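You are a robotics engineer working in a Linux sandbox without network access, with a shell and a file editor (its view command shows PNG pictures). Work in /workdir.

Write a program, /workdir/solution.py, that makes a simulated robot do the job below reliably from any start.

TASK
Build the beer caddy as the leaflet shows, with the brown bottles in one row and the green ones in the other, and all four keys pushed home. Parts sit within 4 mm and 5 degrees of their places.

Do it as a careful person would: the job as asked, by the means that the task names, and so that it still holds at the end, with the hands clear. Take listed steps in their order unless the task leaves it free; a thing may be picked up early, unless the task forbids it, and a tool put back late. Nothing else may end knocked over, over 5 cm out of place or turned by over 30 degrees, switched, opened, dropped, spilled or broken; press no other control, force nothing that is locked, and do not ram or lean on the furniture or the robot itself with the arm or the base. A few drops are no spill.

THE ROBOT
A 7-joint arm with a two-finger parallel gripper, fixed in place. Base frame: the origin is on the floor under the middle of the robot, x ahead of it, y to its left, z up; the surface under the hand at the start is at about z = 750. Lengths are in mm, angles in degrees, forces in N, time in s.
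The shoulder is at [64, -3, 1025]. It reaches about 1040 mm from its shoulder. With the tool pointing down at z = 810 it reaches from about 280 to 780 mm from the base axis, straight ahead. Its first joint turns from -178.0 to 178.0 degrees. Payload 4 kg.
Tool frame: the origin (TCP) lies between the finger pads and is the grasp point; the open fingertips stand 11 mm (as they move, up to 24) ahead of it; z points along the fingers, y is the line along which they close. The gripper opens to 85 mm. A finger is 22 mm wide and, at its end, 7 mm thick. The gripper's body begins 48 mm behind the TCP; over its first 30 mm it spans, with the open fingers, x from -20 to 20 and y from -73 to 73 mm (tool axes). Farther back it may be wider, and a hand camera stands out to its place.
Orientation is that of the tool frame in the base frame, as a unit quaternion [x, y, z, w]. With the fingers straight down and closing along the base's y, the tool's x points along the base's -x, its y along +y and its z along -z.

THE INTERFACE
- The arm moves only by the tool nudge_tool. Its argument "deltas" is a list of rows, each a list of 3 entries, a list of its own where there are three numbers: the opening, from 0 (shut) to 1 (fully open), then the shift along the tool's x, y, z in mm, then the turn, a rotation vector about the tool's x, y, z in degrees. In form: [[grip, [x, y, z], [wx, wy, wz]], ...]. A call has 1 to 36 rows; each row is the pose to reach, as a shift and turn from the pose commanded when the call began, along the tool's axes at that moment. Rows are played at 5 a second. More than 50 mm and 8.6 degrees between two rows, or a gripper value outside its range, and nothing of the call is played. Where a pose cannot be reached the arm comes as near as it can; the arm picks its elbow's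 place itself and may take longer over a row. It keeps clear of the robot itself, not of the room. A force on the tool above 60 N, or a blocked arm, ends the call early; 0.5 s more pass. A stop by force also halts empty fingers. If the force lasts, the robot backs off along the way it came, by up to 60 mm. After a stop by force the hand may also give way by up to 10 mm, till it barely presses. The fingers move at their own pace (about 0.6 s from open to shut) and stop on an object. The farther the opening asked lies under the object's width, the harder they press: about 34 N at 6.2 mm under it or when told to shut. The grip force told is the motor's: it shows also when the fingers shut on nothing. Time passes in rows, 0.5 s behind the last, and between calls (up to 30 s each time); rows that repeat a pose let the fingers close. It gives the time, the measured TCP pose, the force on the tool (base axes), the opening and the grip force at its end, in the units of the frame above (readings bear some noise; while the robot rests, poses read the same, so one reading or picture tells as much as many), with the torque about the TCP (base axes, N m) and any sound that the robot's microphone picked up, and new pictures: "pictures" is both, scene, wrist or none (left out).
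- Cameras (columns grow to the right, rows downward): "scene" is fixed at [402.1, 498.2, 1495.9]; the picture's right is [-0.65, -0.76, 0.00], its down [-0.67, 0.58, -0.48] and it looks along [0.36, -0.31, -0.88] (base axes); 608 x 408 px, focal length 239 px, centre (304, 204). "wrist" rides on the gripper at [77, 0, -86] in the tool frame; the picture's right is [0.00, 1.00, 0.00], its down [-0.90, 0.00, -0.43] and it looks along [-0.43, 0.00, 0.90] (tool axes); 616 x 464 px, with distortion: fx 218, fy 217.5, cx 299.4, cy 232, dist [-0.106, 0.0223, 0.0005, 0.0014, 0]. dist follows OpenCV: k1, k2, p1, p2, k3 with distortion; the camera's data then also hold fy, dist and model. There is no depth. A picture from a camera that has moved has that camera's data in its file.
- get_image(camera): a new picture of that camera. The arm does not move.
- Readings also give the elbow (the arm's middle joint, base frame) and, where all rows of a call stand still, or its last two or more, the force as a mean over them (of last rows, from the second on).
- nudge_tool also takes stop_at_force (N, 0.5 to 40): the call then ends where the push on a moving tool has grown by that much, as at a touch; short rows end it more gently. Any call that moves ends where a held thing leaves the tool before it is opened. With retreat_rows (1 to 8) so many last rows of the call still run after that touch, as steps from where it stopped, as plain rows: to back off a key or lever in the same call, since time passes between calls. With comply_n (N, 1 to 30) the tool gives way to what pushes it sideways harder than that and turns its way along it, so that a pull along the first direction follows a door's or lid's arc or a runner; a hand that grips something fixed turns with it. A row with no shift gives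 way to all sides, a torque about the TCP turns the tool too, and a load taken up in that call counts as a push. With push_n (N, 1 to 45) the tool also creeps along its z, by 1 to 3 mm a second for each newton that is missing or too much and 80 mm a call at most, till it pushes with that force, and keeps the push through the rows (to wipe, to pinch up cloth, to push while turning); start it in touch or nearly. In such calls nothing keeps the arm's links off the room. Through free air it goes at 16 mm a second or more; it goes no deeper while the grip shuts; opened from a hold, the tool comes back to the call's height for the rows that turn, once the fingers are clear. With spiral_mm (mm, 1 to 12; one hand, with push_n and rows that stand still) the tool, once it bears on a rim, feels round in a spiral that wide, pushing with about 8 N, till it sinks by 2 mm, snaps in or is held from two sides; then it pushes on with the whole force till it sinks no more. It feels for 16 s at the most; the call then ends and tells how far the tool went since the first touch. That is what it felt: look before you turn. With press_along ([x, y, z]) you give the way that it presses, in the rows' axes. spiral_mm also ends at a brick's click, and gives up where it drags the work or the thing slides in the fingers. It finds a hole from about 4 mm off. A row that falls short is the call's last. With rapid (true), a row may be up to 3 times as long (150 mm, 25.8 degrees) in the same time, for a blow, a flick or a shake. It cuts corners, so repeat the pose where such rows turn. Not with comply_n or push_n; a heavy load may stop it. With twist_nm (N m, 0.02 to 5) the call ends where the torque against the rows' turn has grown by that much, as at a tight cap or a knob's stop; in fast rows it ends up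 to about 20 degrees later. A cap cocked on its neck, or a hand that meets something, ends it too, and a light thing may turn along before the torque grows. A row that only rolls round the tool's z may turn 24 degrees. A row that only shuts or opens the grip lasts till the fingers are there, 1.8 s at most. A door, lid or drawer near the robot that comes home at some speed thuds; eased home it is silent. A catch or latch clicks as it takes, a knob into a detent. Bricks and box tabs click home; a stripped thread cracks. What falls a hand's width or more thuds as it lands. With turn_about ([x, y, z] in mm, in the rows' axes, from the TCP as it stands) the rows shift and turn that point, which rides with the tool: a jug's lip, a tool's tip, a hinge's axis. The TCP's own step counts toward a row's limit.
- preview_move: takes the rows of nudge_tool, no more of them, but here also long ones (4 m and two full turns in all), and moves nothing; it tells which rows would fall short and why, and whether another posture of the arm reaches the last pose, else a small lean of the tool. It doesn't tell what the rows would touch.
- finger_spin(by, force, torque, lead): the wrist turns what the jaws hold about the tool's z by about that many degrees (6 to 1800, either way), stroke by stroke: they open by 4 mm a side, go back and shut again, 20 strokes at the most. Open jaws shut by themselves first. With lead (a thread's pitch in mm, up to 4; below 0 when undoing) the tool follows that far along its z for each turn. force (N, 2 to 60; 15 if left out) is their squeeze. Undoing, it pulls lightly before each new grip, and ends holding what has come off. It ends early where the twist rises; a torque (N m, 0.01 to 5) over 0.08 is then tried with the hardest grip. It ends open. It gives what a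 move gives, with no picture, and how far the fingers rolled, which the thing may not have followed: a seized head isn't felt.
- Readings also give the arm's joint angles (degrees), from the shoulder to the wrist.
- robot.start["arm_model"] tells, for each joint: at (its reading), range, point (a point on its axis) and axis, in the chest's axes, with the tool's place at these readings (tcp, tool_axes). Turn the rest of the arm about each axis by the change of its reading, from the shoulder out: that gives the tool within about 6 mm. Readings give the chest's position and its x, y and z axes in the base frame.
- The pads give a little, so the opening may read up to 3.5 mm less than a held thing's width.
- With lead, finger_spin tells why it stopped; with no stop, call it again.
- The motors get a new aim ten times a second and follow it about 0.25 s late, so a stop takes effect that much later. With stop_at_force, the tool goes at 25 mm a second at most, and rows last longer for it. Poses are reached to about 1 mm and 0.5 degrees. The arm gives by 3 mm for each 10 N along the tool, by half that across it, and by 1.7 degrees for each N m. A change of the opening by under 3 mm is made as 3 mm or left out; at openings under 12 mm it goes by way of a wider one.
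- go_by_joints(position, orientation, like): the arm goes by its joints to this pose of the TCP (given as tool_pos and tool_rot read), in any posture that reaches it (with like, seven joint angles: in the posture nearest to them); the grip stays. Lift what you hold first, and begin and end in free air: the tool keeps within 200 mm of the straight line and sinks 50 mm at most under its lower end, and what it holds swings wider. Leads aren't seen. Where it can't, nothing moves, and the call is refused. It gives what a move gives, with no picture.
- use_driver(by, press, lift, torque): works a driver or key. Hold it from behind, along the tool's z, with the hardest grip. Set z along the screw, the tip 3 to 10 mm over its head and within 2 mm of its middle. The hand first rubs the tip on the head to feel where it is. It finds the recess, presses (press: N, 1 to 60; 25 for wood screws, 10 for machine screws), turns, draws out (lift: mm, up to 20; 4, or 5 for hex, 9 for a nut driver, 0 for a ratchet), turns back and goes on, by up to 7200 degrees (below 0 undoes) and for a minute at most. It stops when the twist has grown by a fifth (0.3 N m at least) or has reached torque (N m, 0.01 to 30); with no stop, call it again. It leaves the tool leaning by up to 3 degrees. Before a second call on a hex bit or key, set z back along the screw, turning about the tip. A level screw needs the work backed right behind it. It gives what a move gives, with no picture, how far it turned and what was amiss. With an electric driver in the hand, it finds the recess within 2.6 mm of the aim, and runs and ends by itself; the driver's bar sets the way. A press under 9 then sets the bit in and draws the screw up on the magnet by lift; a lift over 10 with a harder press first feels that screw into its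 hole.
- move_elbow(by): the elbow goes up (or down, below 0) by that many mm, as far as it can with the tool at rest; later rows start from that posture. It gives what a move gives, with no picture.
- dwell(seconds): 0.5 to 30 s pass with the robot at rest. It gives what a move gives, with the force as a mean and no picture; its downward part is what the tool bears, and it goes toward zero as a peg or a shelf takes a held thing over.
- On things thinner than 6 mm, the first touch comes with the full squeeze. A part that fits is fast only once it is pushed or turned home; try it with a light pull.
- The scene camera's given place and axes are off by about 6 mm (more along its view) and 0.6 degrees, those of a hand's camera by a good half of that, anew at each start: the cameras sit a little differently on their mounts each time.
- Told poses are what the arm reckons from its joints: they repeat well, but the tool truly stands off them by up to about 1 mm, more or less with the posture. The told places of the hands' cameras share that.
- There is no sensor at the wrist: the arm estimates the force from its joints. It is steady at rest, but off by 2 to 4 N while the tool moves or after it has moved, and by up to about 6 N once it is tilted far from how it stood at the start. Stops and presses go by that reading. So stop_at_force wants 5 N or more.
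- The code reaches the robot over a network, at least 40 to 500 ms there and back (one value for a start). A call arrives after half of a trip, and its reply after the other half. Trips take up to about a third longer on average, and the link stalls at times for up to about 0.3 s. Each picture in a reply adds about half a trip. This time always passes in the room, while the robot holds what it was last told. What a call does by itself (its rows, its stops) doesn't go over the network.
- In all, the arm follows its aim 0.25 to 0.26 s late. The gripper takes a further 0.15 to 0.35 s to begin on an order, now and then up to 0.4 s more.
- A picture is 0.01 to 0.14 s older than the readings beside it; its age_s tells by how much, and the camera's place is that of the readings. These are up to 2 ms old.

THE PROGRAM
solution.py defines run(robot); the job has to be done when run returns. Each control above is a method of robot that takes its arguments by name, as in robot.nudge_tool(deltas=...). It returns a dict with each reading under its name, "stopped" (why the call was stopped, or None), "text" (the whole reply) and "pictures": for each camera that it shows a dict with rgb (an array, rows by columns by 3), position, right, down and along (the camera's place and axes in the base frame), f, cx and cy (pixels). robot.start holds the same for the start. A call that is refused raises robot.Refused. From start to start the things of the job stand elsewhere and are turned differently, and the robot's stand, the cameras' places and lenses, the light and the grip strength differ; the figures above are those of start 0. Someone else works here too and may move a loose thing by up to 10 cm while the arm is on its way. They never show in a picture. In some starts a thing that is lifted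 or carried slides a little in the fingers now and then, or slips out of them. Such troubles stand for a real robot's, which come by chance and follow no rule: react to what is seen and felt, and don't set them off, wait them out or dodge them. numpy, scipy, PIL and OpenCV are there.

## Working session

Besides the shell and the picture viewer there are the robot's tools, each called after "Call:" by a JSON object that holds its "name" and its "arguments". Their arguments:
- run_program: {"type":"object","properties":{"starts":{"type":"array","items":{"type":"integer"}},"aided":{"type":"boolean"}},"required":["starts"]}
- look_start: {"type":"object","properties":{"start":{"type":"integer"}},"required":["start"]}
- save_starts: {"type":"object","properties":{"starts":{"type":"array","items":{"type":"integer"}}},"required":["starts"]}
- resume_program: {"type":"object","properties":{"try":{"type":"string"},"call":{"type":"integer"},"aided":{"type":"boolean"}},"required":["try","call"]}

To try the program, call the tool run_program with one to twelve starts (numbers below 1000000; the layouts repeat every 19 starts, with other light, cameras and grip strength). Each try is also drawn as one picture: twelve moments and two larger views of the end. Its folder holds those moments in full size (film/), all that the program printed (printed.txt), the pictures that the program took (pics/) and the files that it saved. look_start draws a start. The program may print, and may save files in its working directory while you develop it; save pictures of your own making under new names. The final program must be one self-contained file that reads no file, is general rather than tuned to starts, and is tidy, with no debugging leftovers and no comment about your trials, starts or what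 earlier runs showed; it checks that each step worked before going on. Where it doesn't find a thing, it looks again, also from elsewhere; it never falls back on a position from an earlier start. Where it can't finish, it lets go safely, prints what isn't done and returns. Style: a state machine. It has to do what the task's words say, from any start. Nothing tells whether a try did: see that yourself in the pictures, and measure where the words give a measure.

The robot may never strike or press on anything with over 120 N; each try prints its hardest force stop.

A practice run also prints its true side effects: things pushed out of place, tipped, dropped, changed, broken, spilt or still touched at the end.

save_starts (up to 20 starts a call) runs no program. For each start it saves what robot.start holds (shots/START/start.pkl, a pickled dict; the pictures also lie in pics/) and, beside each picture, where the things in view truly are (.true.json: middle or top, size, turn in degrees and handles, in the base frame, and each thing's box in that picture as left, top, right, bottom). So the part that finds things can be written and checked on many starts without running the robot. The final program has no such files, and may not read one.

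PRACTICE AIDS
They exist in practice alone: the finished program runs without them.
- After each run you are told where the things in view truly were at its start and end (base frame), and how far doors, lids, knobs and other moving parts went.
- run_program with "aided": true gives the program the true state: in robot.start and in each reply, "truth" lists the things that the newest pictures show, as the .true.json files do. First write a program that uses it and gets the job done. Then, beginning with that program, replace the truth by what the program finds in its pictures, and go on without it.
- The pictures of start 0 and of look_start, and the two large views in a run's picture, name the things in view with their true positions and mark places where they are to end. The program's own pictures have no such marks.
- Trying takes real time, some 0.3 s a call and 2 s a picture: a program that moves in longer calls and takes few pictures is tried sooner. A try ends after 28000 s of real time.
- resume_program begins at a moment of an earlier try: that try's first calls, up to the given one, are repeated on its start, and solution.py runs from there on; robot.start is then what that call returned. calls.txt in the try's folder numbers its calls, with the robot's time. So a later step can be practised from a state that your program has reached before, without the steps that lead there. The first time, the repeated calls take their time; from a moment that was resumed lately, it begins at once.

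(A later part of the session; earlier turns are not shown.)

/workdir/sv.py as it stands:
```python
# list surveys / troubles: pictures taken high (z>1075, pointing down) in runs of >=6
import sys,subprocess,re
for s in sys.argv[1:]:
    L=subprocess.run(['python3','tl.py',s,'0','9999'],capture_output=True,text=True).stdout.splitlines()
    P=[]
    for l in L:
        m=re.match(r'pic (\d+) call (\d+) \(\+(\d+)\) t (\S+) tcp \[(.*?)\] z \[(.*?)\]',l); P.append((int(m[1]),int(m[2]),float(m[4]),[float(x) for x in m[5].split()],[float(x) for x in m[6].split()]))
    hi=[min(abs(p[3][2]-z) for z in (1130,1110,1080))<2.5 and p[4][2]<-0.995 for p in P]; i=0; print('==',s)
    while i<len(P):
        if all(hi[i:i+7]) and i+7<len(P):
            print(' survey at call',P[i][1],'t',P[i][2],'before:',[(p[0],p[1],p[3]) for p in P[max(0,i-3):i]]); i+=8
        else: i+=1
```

Call:
{"name": "resume_program", "arguments": {"try": "047_start131", "call": 588, "aided": true}}

```text
start 131: the program ran to its end; ended at 1441 s after 10 calls; force stops 0; side effects: none; picture: runs/054_start131/film.png
truly, at the start (base frame, mm): caddy floor middle [465.0, -90.0, 763.0], turned -1.0 degrees; caddy end middle [561.0, -534.0, 892.0], turned -85.0 degrees; caddy side middle [553.0, -447.0, 798.0], turned 5.0 degrees; short divider middle [461.0, -323.0, 788.0], turned -85.0 degrees; caddy end middle [557.0, -491.0, 892.0], turned -85.0 degrees; caddy side middle [549.0, -403.0, 798.0], turned 5.0 degrees; short divider middle [620.0, -308.0, 788.0], turned -85.0 degrees; long divider middle [545.0, -359.0, 790.0], turned 5.0 degrees; caddy handle middle [535.0, 181.0, 778.0], turned 1.0 degrees; wedge key middle [417.0, 124.0, 782.0], turned -89.0 degrees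; wedge key middle [376.0, 252.0, 780.0], turned 26.0 degrees; wedge key middle [514.0, 102.0, 780.0], turned -35.0 degrees; wedge key middle [660.0, 71.0, 772.0], turned -169.0 degrees; amber ale bottle middle [429.0, 247.0, 853.0], turned -89.0 degrees; amber ale bottle middle [534.0, 250.0, 853.0], turned -89.0 degrees; amber ale bottle middle [639.0, 252.0, 853.0], turned -89.0 degrees
truly, at the end (base frame, mm): caddy floor middle [445.0, -97.0, 763.0], turned -90.0 degrees; caddy end middle [444.0, 5.0, 884.0], turned -90.0 degrees; caddy side middle [377.0, -97.0, 825.0], turned 90.0 degrees; caddy end middle [445.0, -199.0, 884.0], turned -90.0 degrees; caddy side middle [512.0, -97.0, 825.0], turned 90.0 degrees; short divider middle [445.0, -64.0, 806.0], turned -90.0 degrees; caddy handle middle [445.0, -96.0, 996.0], turned 90.0 degrees; wedge key middle [444.0, 19.0, 1004.0], turned -90.0 degrees; wedge key middle [446.0, -213.0, 1004.0], turned -90.0 degrees; wedge key middle [445.0, -213.0, 776.0], turned -89.0 degrees; amber ale bottle middle [477.0, -162.0, 871.0], turned -148.0 degrees; amber ale bottle middle [479.0, -96.0, 871.0], turned -117.0 degrees; amber ale bottle middle [477.0, -32.0, 871.0], turned -88.0 degrees; pale ale bottle middle [411.0, -32.0, 871.0], turned -148.0 degrees; pale ale bottle middle [411.0, -161.0, 871.0], turned 48.0 degrees; pale ale bottle middle [411.0, -96.0, 871.0], turned -86.0 degrees
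parts 19 of 19; worst mm 1.9 yaw 1 tilt 0
counts {'caddy floor': 1, 'caddy end': 2, 'caddy side': 2, 'short divider': 2, 'long divider': 1, 'caddy handle': 1, 'wedge key': 4, 'amber ale bottle': 3, 'pale ale bottle': 3}
rows {'amber': [1], 'pale ': [-1]}
keys [[-116, -1, 1004], [116, 1, 1004], [116, 0, 776], [-116, -1, 776]]
over 2.5 mm or 2 deg []
```

Call:
{"name": "resume_program", "arguments": {"try": "047_start130", "call": 640, "aided": true}}

```text
start 130: the program ran to its end; ended at 1518 s after 10 calls; force stops 0; side effects: none; picture: runs/055_start130/film.png
truly, at the start (base frame, mm): caddy floor middle [606.0, -30.0, 763.0], turned 24.0 degrees; caddy end middle [611.0, -452.0, 892.0], turned -85.0 degrees; caddy side middle [604.0, -365.0, 798.0], turned 5.0 degrees; short divider middle [513.0, -240.0, 788.0], turned -85.0 degrees; caddy end middle [607.0, -409.0, 892.0], turned -85.0 degrees; caddy side middle [600.0, -321.0, 798.0], turned 5.0 degrees; short divider middle [672.0, -226.0, 788.0], turned -85.0 degrees; long divider middle [596.0, -277.0, 790.0], turned 5.0 degrees; caddy handle middle [580.0, 230.0, 778.0], turned -3.0 degrees; wedge key middle [392.0, 172.0, 757.0], turned 17.0 degrees; wedge key middle [535.0, 156.0, 782.0], turned 117.0 degrees; wedge key middle [584.0, 192.0, 780.0], turned 172.0 degrees; wedge key middle [722.0, 126.0, 772.0], turned 90.0 degrees; amber ale bottle middle [478.0, 304.0, 853.0], turned -93.0 degrees; amber ale bottle middle [618.0, 285.0, 853.0], turned -1.0 degrees; amber ale bottle middle [688.0, 293.0, 853.0], turned -93.0 degrees
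truly, at the end (base frame, mm): caddy floor middle [497.0, -30.0, 763.0], turned 90.0 degrees; caddy end middle [497.0, -131.0, 884.0], turned -90.0 degrees; caddy side middle [565.0, -29.0, 825.0], turned -90.0 degrees; short divider middle [497.0, 3.0, 806.0], turned -91.0 degrees; caddy end middle [497.0, 73.0, 884.0], turned -90.0 degrees; caddy side middle [429.0, -29.0, 825.0], turned 90.0 degrees; caddy handle middle [497.0, -28.0, 996.0], turned -90.0 degrees; wedge key middle [497.0, -144.0, 1004.0], turned 90.0 degrees; wedge key middle [497.0, 87.0, 1004.0], turned -90.0 degrees; wedge key middle [497.0, -146.0, 776.0], turned 90.0 degrees; amber ale bottle middle [463.0, 36.0, 871.0], turned -123.0 degrees; amber ale bottle middle [461.0, -94.0, 871.0], turned -30.0 degrees; amber ale bottle middle [464.0, -29.0, 871.0], turned -123.0 degrees; pale ale bottle middle [529.0, 35.0, 871.0], turned -141.0 degrees; pale ale bottle middle [528.0, -93.0, 871.0], turned 59.0 degrees; pale ale bottle middle [530.0, -29.0, 871.0], turned -119.0 degrees
parts 19 of 19; worst mm 3.4 yaw 2 tilt 0
counts {'caddy floor': 1, 'caddy end': 2, 'caddy side': 2, 'short divider': 2, 'long divider': 1, 'caddy handle': 1, 'wedge key': 4, 'amber ale bottle': 3, 'pale ale bottle': 3}
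rows {'amber': [1], 'pale ': [-1]}
keys [[-114, 0, 1004], [117, 0, 1004], [-116, 0, 776], [116, 0, 776]]
over 2.5 mm or 2 deg [('amber ale bottle', 3.4, 0, 0), ('pale ale bottle', 3.3, 0, 0)]
```

Call:
{"name": "resume_program", "arguments": {"try": "047_start129", "call": 628, "aided": true}}

```text
start 129: the program ran to its end; ended at 1604 s after 10 calls; force stops 0; side effects: none; picture: runs/056_start129/film.png
truly, at the start (base frame, mm): caddy floor middle [473.0, 92.0, 763.0], turned 165.0 degrees; caddy end middle [480.0, -380.0, 892.0], turned -90.0 degrees; caddy side middle [480.0, -292.0, 798.0], turned 0.0 degrees; short divider middle [400.0, -160.0, 788.0], turned -90.0 degrees; caddy end middle [480.0, -336.0, 892.0], turned -90.0 degrees; caddy side middle [480.0, -248.0, 798.0], turned 0.0 degrees; short divider middle [560.0, -160.0, 788.0], turned -90.0 degrees; long divider middle [480.0, -204.0, 790.0], turned 0.0 degrees; caddy handle middle [465.0, 330.0, 778.0], turned -3.0 degrees; wedge key middle [315.0, 204.0, 757.0], turned -59.0 degrees; wedge key middle [429.0, 243.0, 772.0], turned 80.0 degrees; wedge key middle [387.0, 257.0, 780.0], turned -26.0 degrees; wedge key middle [644.0, 219.0, 772.0], turned 54.0 degrees; amber ale bottle middle [375.0, 394.0, 853.0], turned -108.0 degrees; amber ale bottle middle [469.0, 399.0, 853.0], turned -93.0 degrees; amber ale bottle middle [545.0, 390.0, 853.0], turned -157.0 degrees
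truly, at the end (base frame, mm): caddy floor middle [447.0, 59.0, 763.0], turned -90.0 degrees; caddy end middle [447.0, 161.0, 884.0], turned -90.0 degrees; caddy side middle [515.0, 58.0, 825.0], turned 90.0 degrees; short divider middle [448.0, 92.0, 806.0], turned -90.0 degrees; caddy end middle [447.0, -44.0, 884.0], turned -90.0 degrees; caddy side middle [379.0, 59.0, 825.0], turned 90.0 degrees; caddy handle middle [447.0, 58.0, 996.0], turned -90.0 degrees; wedge key middle [446.0, -58.0, 1004.0], turned -90.0 degrees; wedge key middle [448.0, 174.0, 1004.0], turned 90.0 degrees; wedge key middle [446.0, -57.0, 776.0], turned 90.0 degrees; amber ale bottle middle [482.0, 58.0, 871.0], turned -153.0 degrees; amber ale bottle middle [479.0, -6.0, 871.0], turned -139.0 degrees; amber ale bottle middle [482.0, 123.0, 871.0], turned 172.0 degrees; pale ale bottle middle [412.0, -7.0, 871.0], turned -112.0 degrees; pale ale bottle middle [414.0, 125.0, 871.0], turned 174.0 degrees; pale ale bottle middle [415.0, 59.0, 871.0], turned -109.0 degrees
parts 19 of 19; worst mm 2.6 yaw 0 tilt 0
counts {'caddy floor': 1, 'caddy end': 2, 'caddy side': 2, 'short divider': 2, 'long divider': 1, 'caddy handle': 1, 'wedge key': 4, 'amber ale bottle': 3, 'pale ale bottle': 3}
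rows {'amber': [1], 'pale ': [-1]}
keys [[117, -1, 1004], [-115, 1, 1004], [116, -1, 776], [-116, 0, 776]]
over 2.5 mm or 2 deg [('amber ale bottle', 2.6, 0, 0)]
```

Call:
{"name": "resume_program", "arguments": {"try": "047_start128", "call": 670, "aided": true}}

```text
start 128: the program ran to its end; ended at 1573 s after 10 calls; force stops 0; side effects: none; picture: runs/057_start128/film.png
truly, at the start (base frame, mm): caddy floor middle [548.0, 17.0, 763.0], turned 92.0 degrees; caddy end middle [566.0, -422.0, 892.0], turned -85.0 degrees; caddy side middle [559.0, -334.0, 798.0], turned 5.0 degrees; short divider middle [469.0, -209.0, 788.0], turned -85.0 degrees; caddy end middle [562.0, -378.0, 892.0], turned -85.0 degrees; caddy side middle [555.0, -290.0, 798.0], turned 5.0 degrees; short divider middle [628.0, -196.0, 788.0], turned -85.0 degrees; long divider middle [552.0, -247.0, 790.0], turned 5.0 degrees; caddy handle middle [530.0, 271.0, 778.0], turned 0.0 degrees; wedge key middle [400.0, 175.0, 762.0], turned 6.0 degrees; wedge key middle [451.0, 200.0, 780.0], turned -137.0 degrees; wedge key middle [532.0, 208.0, 780.0], turned -170.0 degrees; wedge key middle [717.0, 221.0, 757.0], turned -22.0 degrees; amber ale bottle middle [385.0, 355.0, 853.0], turned 81.0 degrees; amber ale bottle middle [530.0, 340.0, 853.0], turned -90.0 degrees; amber ale bottle middle [635.0, 340.0, 853.0], turned -90.0 degrees
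truly, at the end (base frame, mm): caddy floor middle [522.0, 1.0, 763.0], turned 91.0 degrees; caddy end middle [523.0, -101.0, 884.0], turned -89.0 degrees; caddy side middle [590.0, 1.0, 825.0], turned 91.0 degrees; caddy end middle [521.0, 103.0, 884.0], turned -89.0 degrees; caddy side middle [455.0, 0.0, 825.0], turned 91.0 degrees; short divider middle [522.0, 34.0, 806.0], turned -90.0 degrees; caddy handle middle [523.0, 1.0, 996.0], turned 91.0 degrees; wedge key middle [524.0, -115.0, 1004.0], turned 91.0 degrees; wedge key middle [523.0, -115.0, 776.0], turned -90.0 degrees; wedge key middle [521.0, 116.0, 1004.0], turned 91.0 degrees; amber ale bottle middle [489.0, -66.0, 871.0], turned 21.0 degrees; amber ale bottle middle [490.0, 65.0, 871.0], turned -120.0 degrees; amber ale bottle middle [489.0, 1.0, 871.0], turned -119.0 degrees; pale ale bottle middle [555.0, 65.0, 871.0], turned -138.0 degrees; pale ale bottle middle [556.0, -63.0, 871.0], turned -149.0 degrees; pale ale bottle middle [555.0, 2.0, 871.0], turned 80.0 degrees
parts 19 of 19; worst mm 2.5 yaw 1 tilt 0
counts {'caddy floor': 1, 'caddy end': 2, 'caddy side': 2, 'short divider': 2, 'long divider': 1, 'caddy handle': 1, 'wedge key': 4, 'amber ale bottle': 3, 'pale ale bottle': 3}
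rows {'amber': [1], 'pale ': [-1]}
keys [[-116, 0, 1004], [-116, 1, 776], [116, -1, 776], [115, -1, 1004]]
over 2.5 mm or 2 deg []
```

Call:
{"name": "resume_program", "arguments": {"try": "047_start127", "call": 591, "aided": true}}

```text
start 127: the program ran to its end; ended at 1367 s after 10 calls; force stops 0; side effects: none; picture: runs/058_start127/film.png
truly, at the start (base frame, mm): caddy floor middle [552.0, 49.0, 763.0], turned 16.0 degrees; caddy end middle [544.0, -333.0, 892.0], turned -85.0 degrees; caddy side middle [537.0, -245.0, 798.0], turned 5.0 degrees; short divider middle [446.0, -120.0, 788.0], turned -85.0 degrees; caddy end middle [540.0, -289.0, 892.0], turned -85.0 degrees; caddy side middle [533.0, -202.0, 798.0], turned 5.0 degrees; short divider middle [605.0, -107.0, 788.0], turned -85.0 degrees; long divider middle [529.0, -158.0, 790.0], turned 5.0 degrees; caddy handle middle [526.0, 360.0, 778.0], turned -5.0 degrees; wedge key middle [498.0, 294.0, 782.0], turned -128.0 degrees; wedge key middle [360.0, 441.0, 772.0], turned -80.0 degrees; wedge key middle [352.0, 316.0, 763.0], turned -9.0 degrees; wedge key middle [747.0, 288.0, 772.0], turned -14.0 degrees; amber ale bottle middle [418.0, 453.0, 853.0], turned -15.0 degrees; amber ale bottle middle [532.0, 428.0, 853.0], turned -95.0 degrees; amber ale bottle middle [622.0, 430.0, 853.0], turned 127.0 degrees
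truly, at the end (base frame, mm): caddy floor middle [446.0, 92.0, 763.0], turned 90.0 degrees; caddy end middle [445.0, -11.0, 884.0], turned -90.0 degrees; caddy side middle [378.0, 91.0, 825.0], turned 90.0 degrees; caddy end middle [446.0, 194.0, 884.0], turned -90.0 degrees; caddy side middle [513.0, 91.0, 825.0], turned 90.0 degrees; short divider middle [446.0, 125.0, 806.0], turned -90.0 degrees; caddy handle middle [445.0, 92.0, 996.0], turned 90.0 degrees; wedge key middle [446.0, -24.0, 776.0], turned 90.0 degrees; wedge key middle [445.0, 208.0, 1004.0], turned -90.0 degrees; wedge key middle [445.0, -24.0, 1004.0], turned 89.0 degrees; amber ale bottle middle [412.0, 158.0, 871.0], turned -46.0 degrees; amber ale bottle middle [413.0, 27.0, 871.0], turned -135.0 degrees; amber ale bottle middle [414.0, 90.0, 871.0], turned 112.0 degrees; pale ale bottle middle [480.0, 156.0, 871.0], turned -129.0 degrees; pale ale bottle middle [479.0, 28.0, 871.0], turned -122.0 degrees; pale ale bottle middle [481.0, 92.0, 871.0], turned -65.0 degrees
parts 19 of 19; worst mm 2.2 yaw 1 tilt 0
counts {'caddy floor': 1, 'caddy end': 2, 'caddy side': 2, 'short divider': 2, 'long divider': 1, 'caddy handle': 1, 'wedge key': 4, 'amber ale bottle': 3, 'pale ale bottle': 3}
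rows {'amber': [1], 'pale ': [-1]}
keys [[-116, 0, 776], [116, 1, 1004], [-116, 1, 1004], [116, 0, 776]]
over 2.5 mm or 2 deg []
```

Call:
{"name": "resume_program", "arguments": {"try": "047_start126", "call": 670, "aided": true}}

```text
start 126: the program ran to its end; ended at 1657 s after 10 calls; force stops 0; side effects: none; picture: runs/059_start126/film.png
truly, at the start (base frame, mm): caddy floor middle [575.0, -36.0, 763.0], turned 1.0 degrees; caddy end middle [515.0, -487.0, 892.0], turned -90.0 degrees; caddy side middle [515.0, -399.0, 798.0], turned 0.0 degrees; short divider middle [435.0, -267.0, 788.0], turned -90.0 degrees; caddy end middle [515.0, -443.0, 892.0], turned -90.0 degrees; caddy side middle [515.0, -355.0, 798.0], turned 0.0 degrees; short divider middle [595.0, -267.0, 788.0], turned -90.0 degrees; long divider middle [515.0, -311.0, 790.0], turned 0.0 degrees; caddy handle middle [512.0, 226.0, 778.0], turned -5.0 degrees; wedge key middle [505.0, 173.0, 780.0], turned -122.0 degrees; wedge key middle [417.0, 114.0, 757.0], turned 44.0 degrees; wedge key middle [604.0, 179.0, 780.0], turned -62.0 degrees; wedge key middle [747.0, 141.0, 772.0], turned 140.0 degrees; amber ale bottle middle [397.0, 299.0, 853.0], turned 28.0 degrees; amber ale bottle middle [517.0, 295.0, 853.0], turned -95.0 degrees; amber ale bottle middle [634.0, 281.0, 853.0], turned -35.0 degrees
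truly, at the end (base frame, mm): caddy floor middle [497.0, -50.0, 763.0], turned 79.0 degrees; caddy end middle [478.0, -151.0, 884.0], turned -101.0 degrees; caddy side middle [564.0, -63.0, 825.0], turned 79.0 degrees; caddy end middle [516.0, 50.0, 884.0], turned -101.0 degrees; caddy side middle [431.0, -38.0, 825.0], turned 79.0 degrees; short divider middle [504.0, -18.0, 806.0], turned -101.0 degrees; caddy handle middle [497.0, -51.0, 996.0], turned -100.0 degrees; wedge key middle [477.0, -165.0, 1004.0], turned 80.0 degrees; wedge key middle [518.0, 63.0, 1004.0], turned -101.0 degrees; wedge key middle [475.0, -164.0, 776.0], turned 80.0 degrees; amber ale bottle middle [467.0, -46.0, 871.0], turned -12.0 degrees; amber ale bottle middle [476.0, 20.0, 871.0], turned -135.0 degrees; amber ale bottle middle [452.0, -108.0, 871.0], turned -90.0 degrees; pale ale bottle middle [519.0, -119.0, 871.0], turned -62.0 degrees; pale ale bottle middle [543.0, 9.0, 871.0], turned 172.0 degrees; pale ale bottle middle [531.0, -56.0, 871.0], turned -136.0 degrees
parts 19 of 19; worst mm 3.3 yaw 1 tilt 1
counts {'caddy floor': 1, 'caddy end': 2, 'caddy side': 2, 'short divider': 2, 'long divider': 1, 'caddy handle': 1, 'wedge key': 4, 'amber ale bottle': 3, 'pale ale bottle': 3}
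rows {'amber': [1], 'pale ': [-1]}
keys [[116, 0, 776], [-117, -2, 1004], [115, 1, 1004], [-116, 0, 776]]
over 2.5 mm or 2 deg [('wedge key', 2.7, 1.0, 0), ('amber ale bottle', 3.3, 0, 0), ('pale ale bottle', 2.7, 0, 0)]
```

```bash
cd /workdir && cp final_047.py.txt solution.py && cmp solution.py runs/047_start137/solution.py && echo restored
```

```text
restored
```

```bash
cd /workdir && cmp solution.py runs/047_start137/solution.py && echo "solution.py = the tested version" && python3 -m py_compile solution.py && cat tl.py | head -40; python3 sv.py 047.136 047.133 047.135 047.130 047.129; grep -n "stopped on its way" -B6 solution.py
```

```text
solution.py = the tested version
# tl.py RUN.start from_s to_s [show idx...] : timeline of pictures
import sys,json,glob,numpy as np,cv2
run='/workdir/runs/'+sys.argv[1].replace('.','_start'); a,b=float(sys.argv[2]),float(sys.argv[3])
calls=[l.split() for l in open(run+'/calls.txt')]; n=0; last=0; out=[]
import os
ids=sorted(int(os.path.basename(f).split('_')[0]) for f in glob.glob(run+'/pics/*_wrist.json')); k=0
for c in calls:
    if c[-1]=='get_image':
        k+=1; n=ids[k] if k<len(ids) else -1; f=glob.glob(run+'/pics/%03d_wrist.json'%n)
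        if f and a<=float(c[1])<=b:
            j=json.load(open(f[0])); R=np.array([j['right'],j['down'],j['along']]).T
            M=np.array([[0,1,0],[-.9,0,-.43],[-.43,0,.9]]).T; M/=np.linalg.norm(M,axis=0); T=R@M.T
            p=np.array(j['position'])-T@np.array([77,0,-86])
            print('pic',n,'call',c[0],'(+%d)'%(int(c[0])-last),'t',c[1],'tcp',p.round(),'z',T[:,2].round(2))
        last=int(c[0])
ims=[]
for k in sys.argv[4:]:
    im=cv2.imread(run+'/pics/%03d_wrist.png'%int(k)); cv2.putText(im,k,(8,28),0,0.9,(0,255,255),2); ims.append(im)
if ims:
    while len(ims)%3: ims.append(ims[0]*0)
    cv2.imwrite('/workdir/v/a.png',np.vstack([np.hstack(ims[i:i+3]) for i in range(0,len(ims),3)]))
== 047.136
 survey at call 4 t 7.5 before: [(1, 1, [345.0, 150.0, 1135.0])]
 survey at call 46 t 146.6 before: [(41, 31, [497.0, 135.0, 864.0]), (47, 35, [499.0, 150.0, 867.0]), (51, 38, [470.0, 153.0, 827.0])]
 survey at call 481 t 1326.6 before: [(519, 469, [473.0, 2.0, 1007.0]), (521, 471, [457.0, 421.0, 993.0]), (525, 475, [453.0, 432.0, 944.0])]
== 047.133
 survey at call 4 t 8.2 before: [(1, 1, [227.0, 400.0, 1070.0])]
 survey at call 433 t 960.1 before: [(465, 417, [489.0, -83.0, 1010.0]), (467, 419, [483.0, -111.0, 903.0]), (469, 421, [484.0, -113.0, 877.0])]
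== 047.135
 survey at call 4 t 6.5 before: [(1, 1, [360.0, -286.0, 1104.0])]
 survey at call 456 t 1197.6 before: [(492, 441, [631.0, 5.0, 804.0]), (500, 449, [620.0, 42.0, 887.0]), (504, 453, [640.0, 9.0, 888.0])]
== 047.130
 survey at call 1 t 0.1 before: []
 survey at call 63 t 165.7 before: [(63, 48, [630.0, 101.0, 845.0]), (65, 50, [629.0, 101.0, 818.0]), (76, 59, [713.0, 18.0, 829.0])]
== 047.129
 survey at call 7 t 21.4 before: [(1, 1, [419.0, -58.0, 1074.0])]
2288-            raise Trouble("there is no free way")
2289-        return [(rows, options) for rows, options in zip(found, ({}, {"stop_at_force": 20})) if rows]
2290-
2291-    def drive(self, rows, options):
2292-        for lot in np.array_split(rows, len(rows) // 20 + 1):
2293-            if not self.arm.play([*lot, lot[-1]], free=True, **options):
2294:                raise Trouble("the arm was stopped on its way")
```

```bash
cd /workdir && cmp solution.py runs/047_start137/solution.py && echo same; python3 tl.py 047.136 1290 1330 521 525 | tail -n 8; sed -n 474,482p runs/047_start136/calls.txt
```

```text
same
pic 519 call 469 (+11) t 1297.4 tcp [ 473.    2. 1007.] z [ 0.26  0.31 -0.92]
pic 521 call 471 (+2) t 1305.1 tcp [457. 421. 993.] z [-0.05  0.2  -0.98]
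pic 525 call 475 (+4) t 1312.6 tcp [453. 432. 944.] z [-0.05  0.2  -0.98]
pic 531 call 481 (+6) t 1326.6 tcp [ 470. -150. 1129.] z [ 0.  0. -1.]
474 1312.2 s nudge_tool
475 1312.6 s get_image
476 1316.3 s nudge_tool
477 1318.0 s nudge_tool
478 1319.6 s nudge_tool
479 1321.7 s nudge_tool
480 1326.1 s nudge_tool
481 1326.6 s get_image
482 1330.0 s nudge_tool
```

View /workdir/v/a.png

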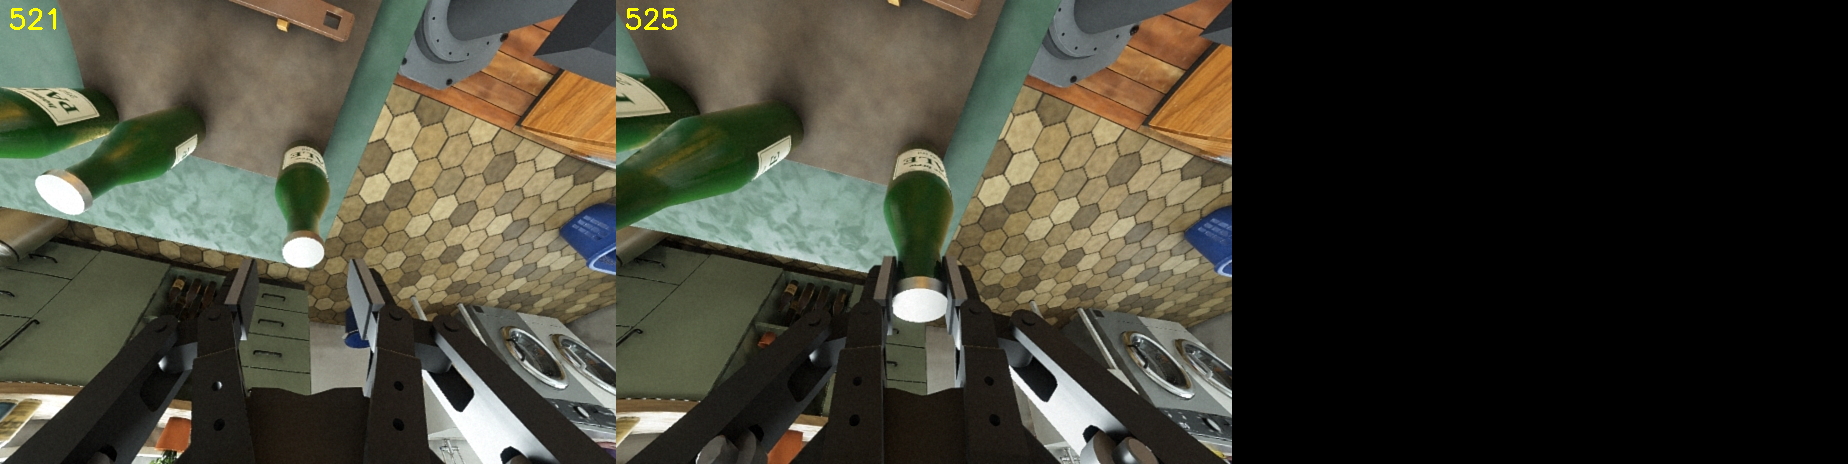

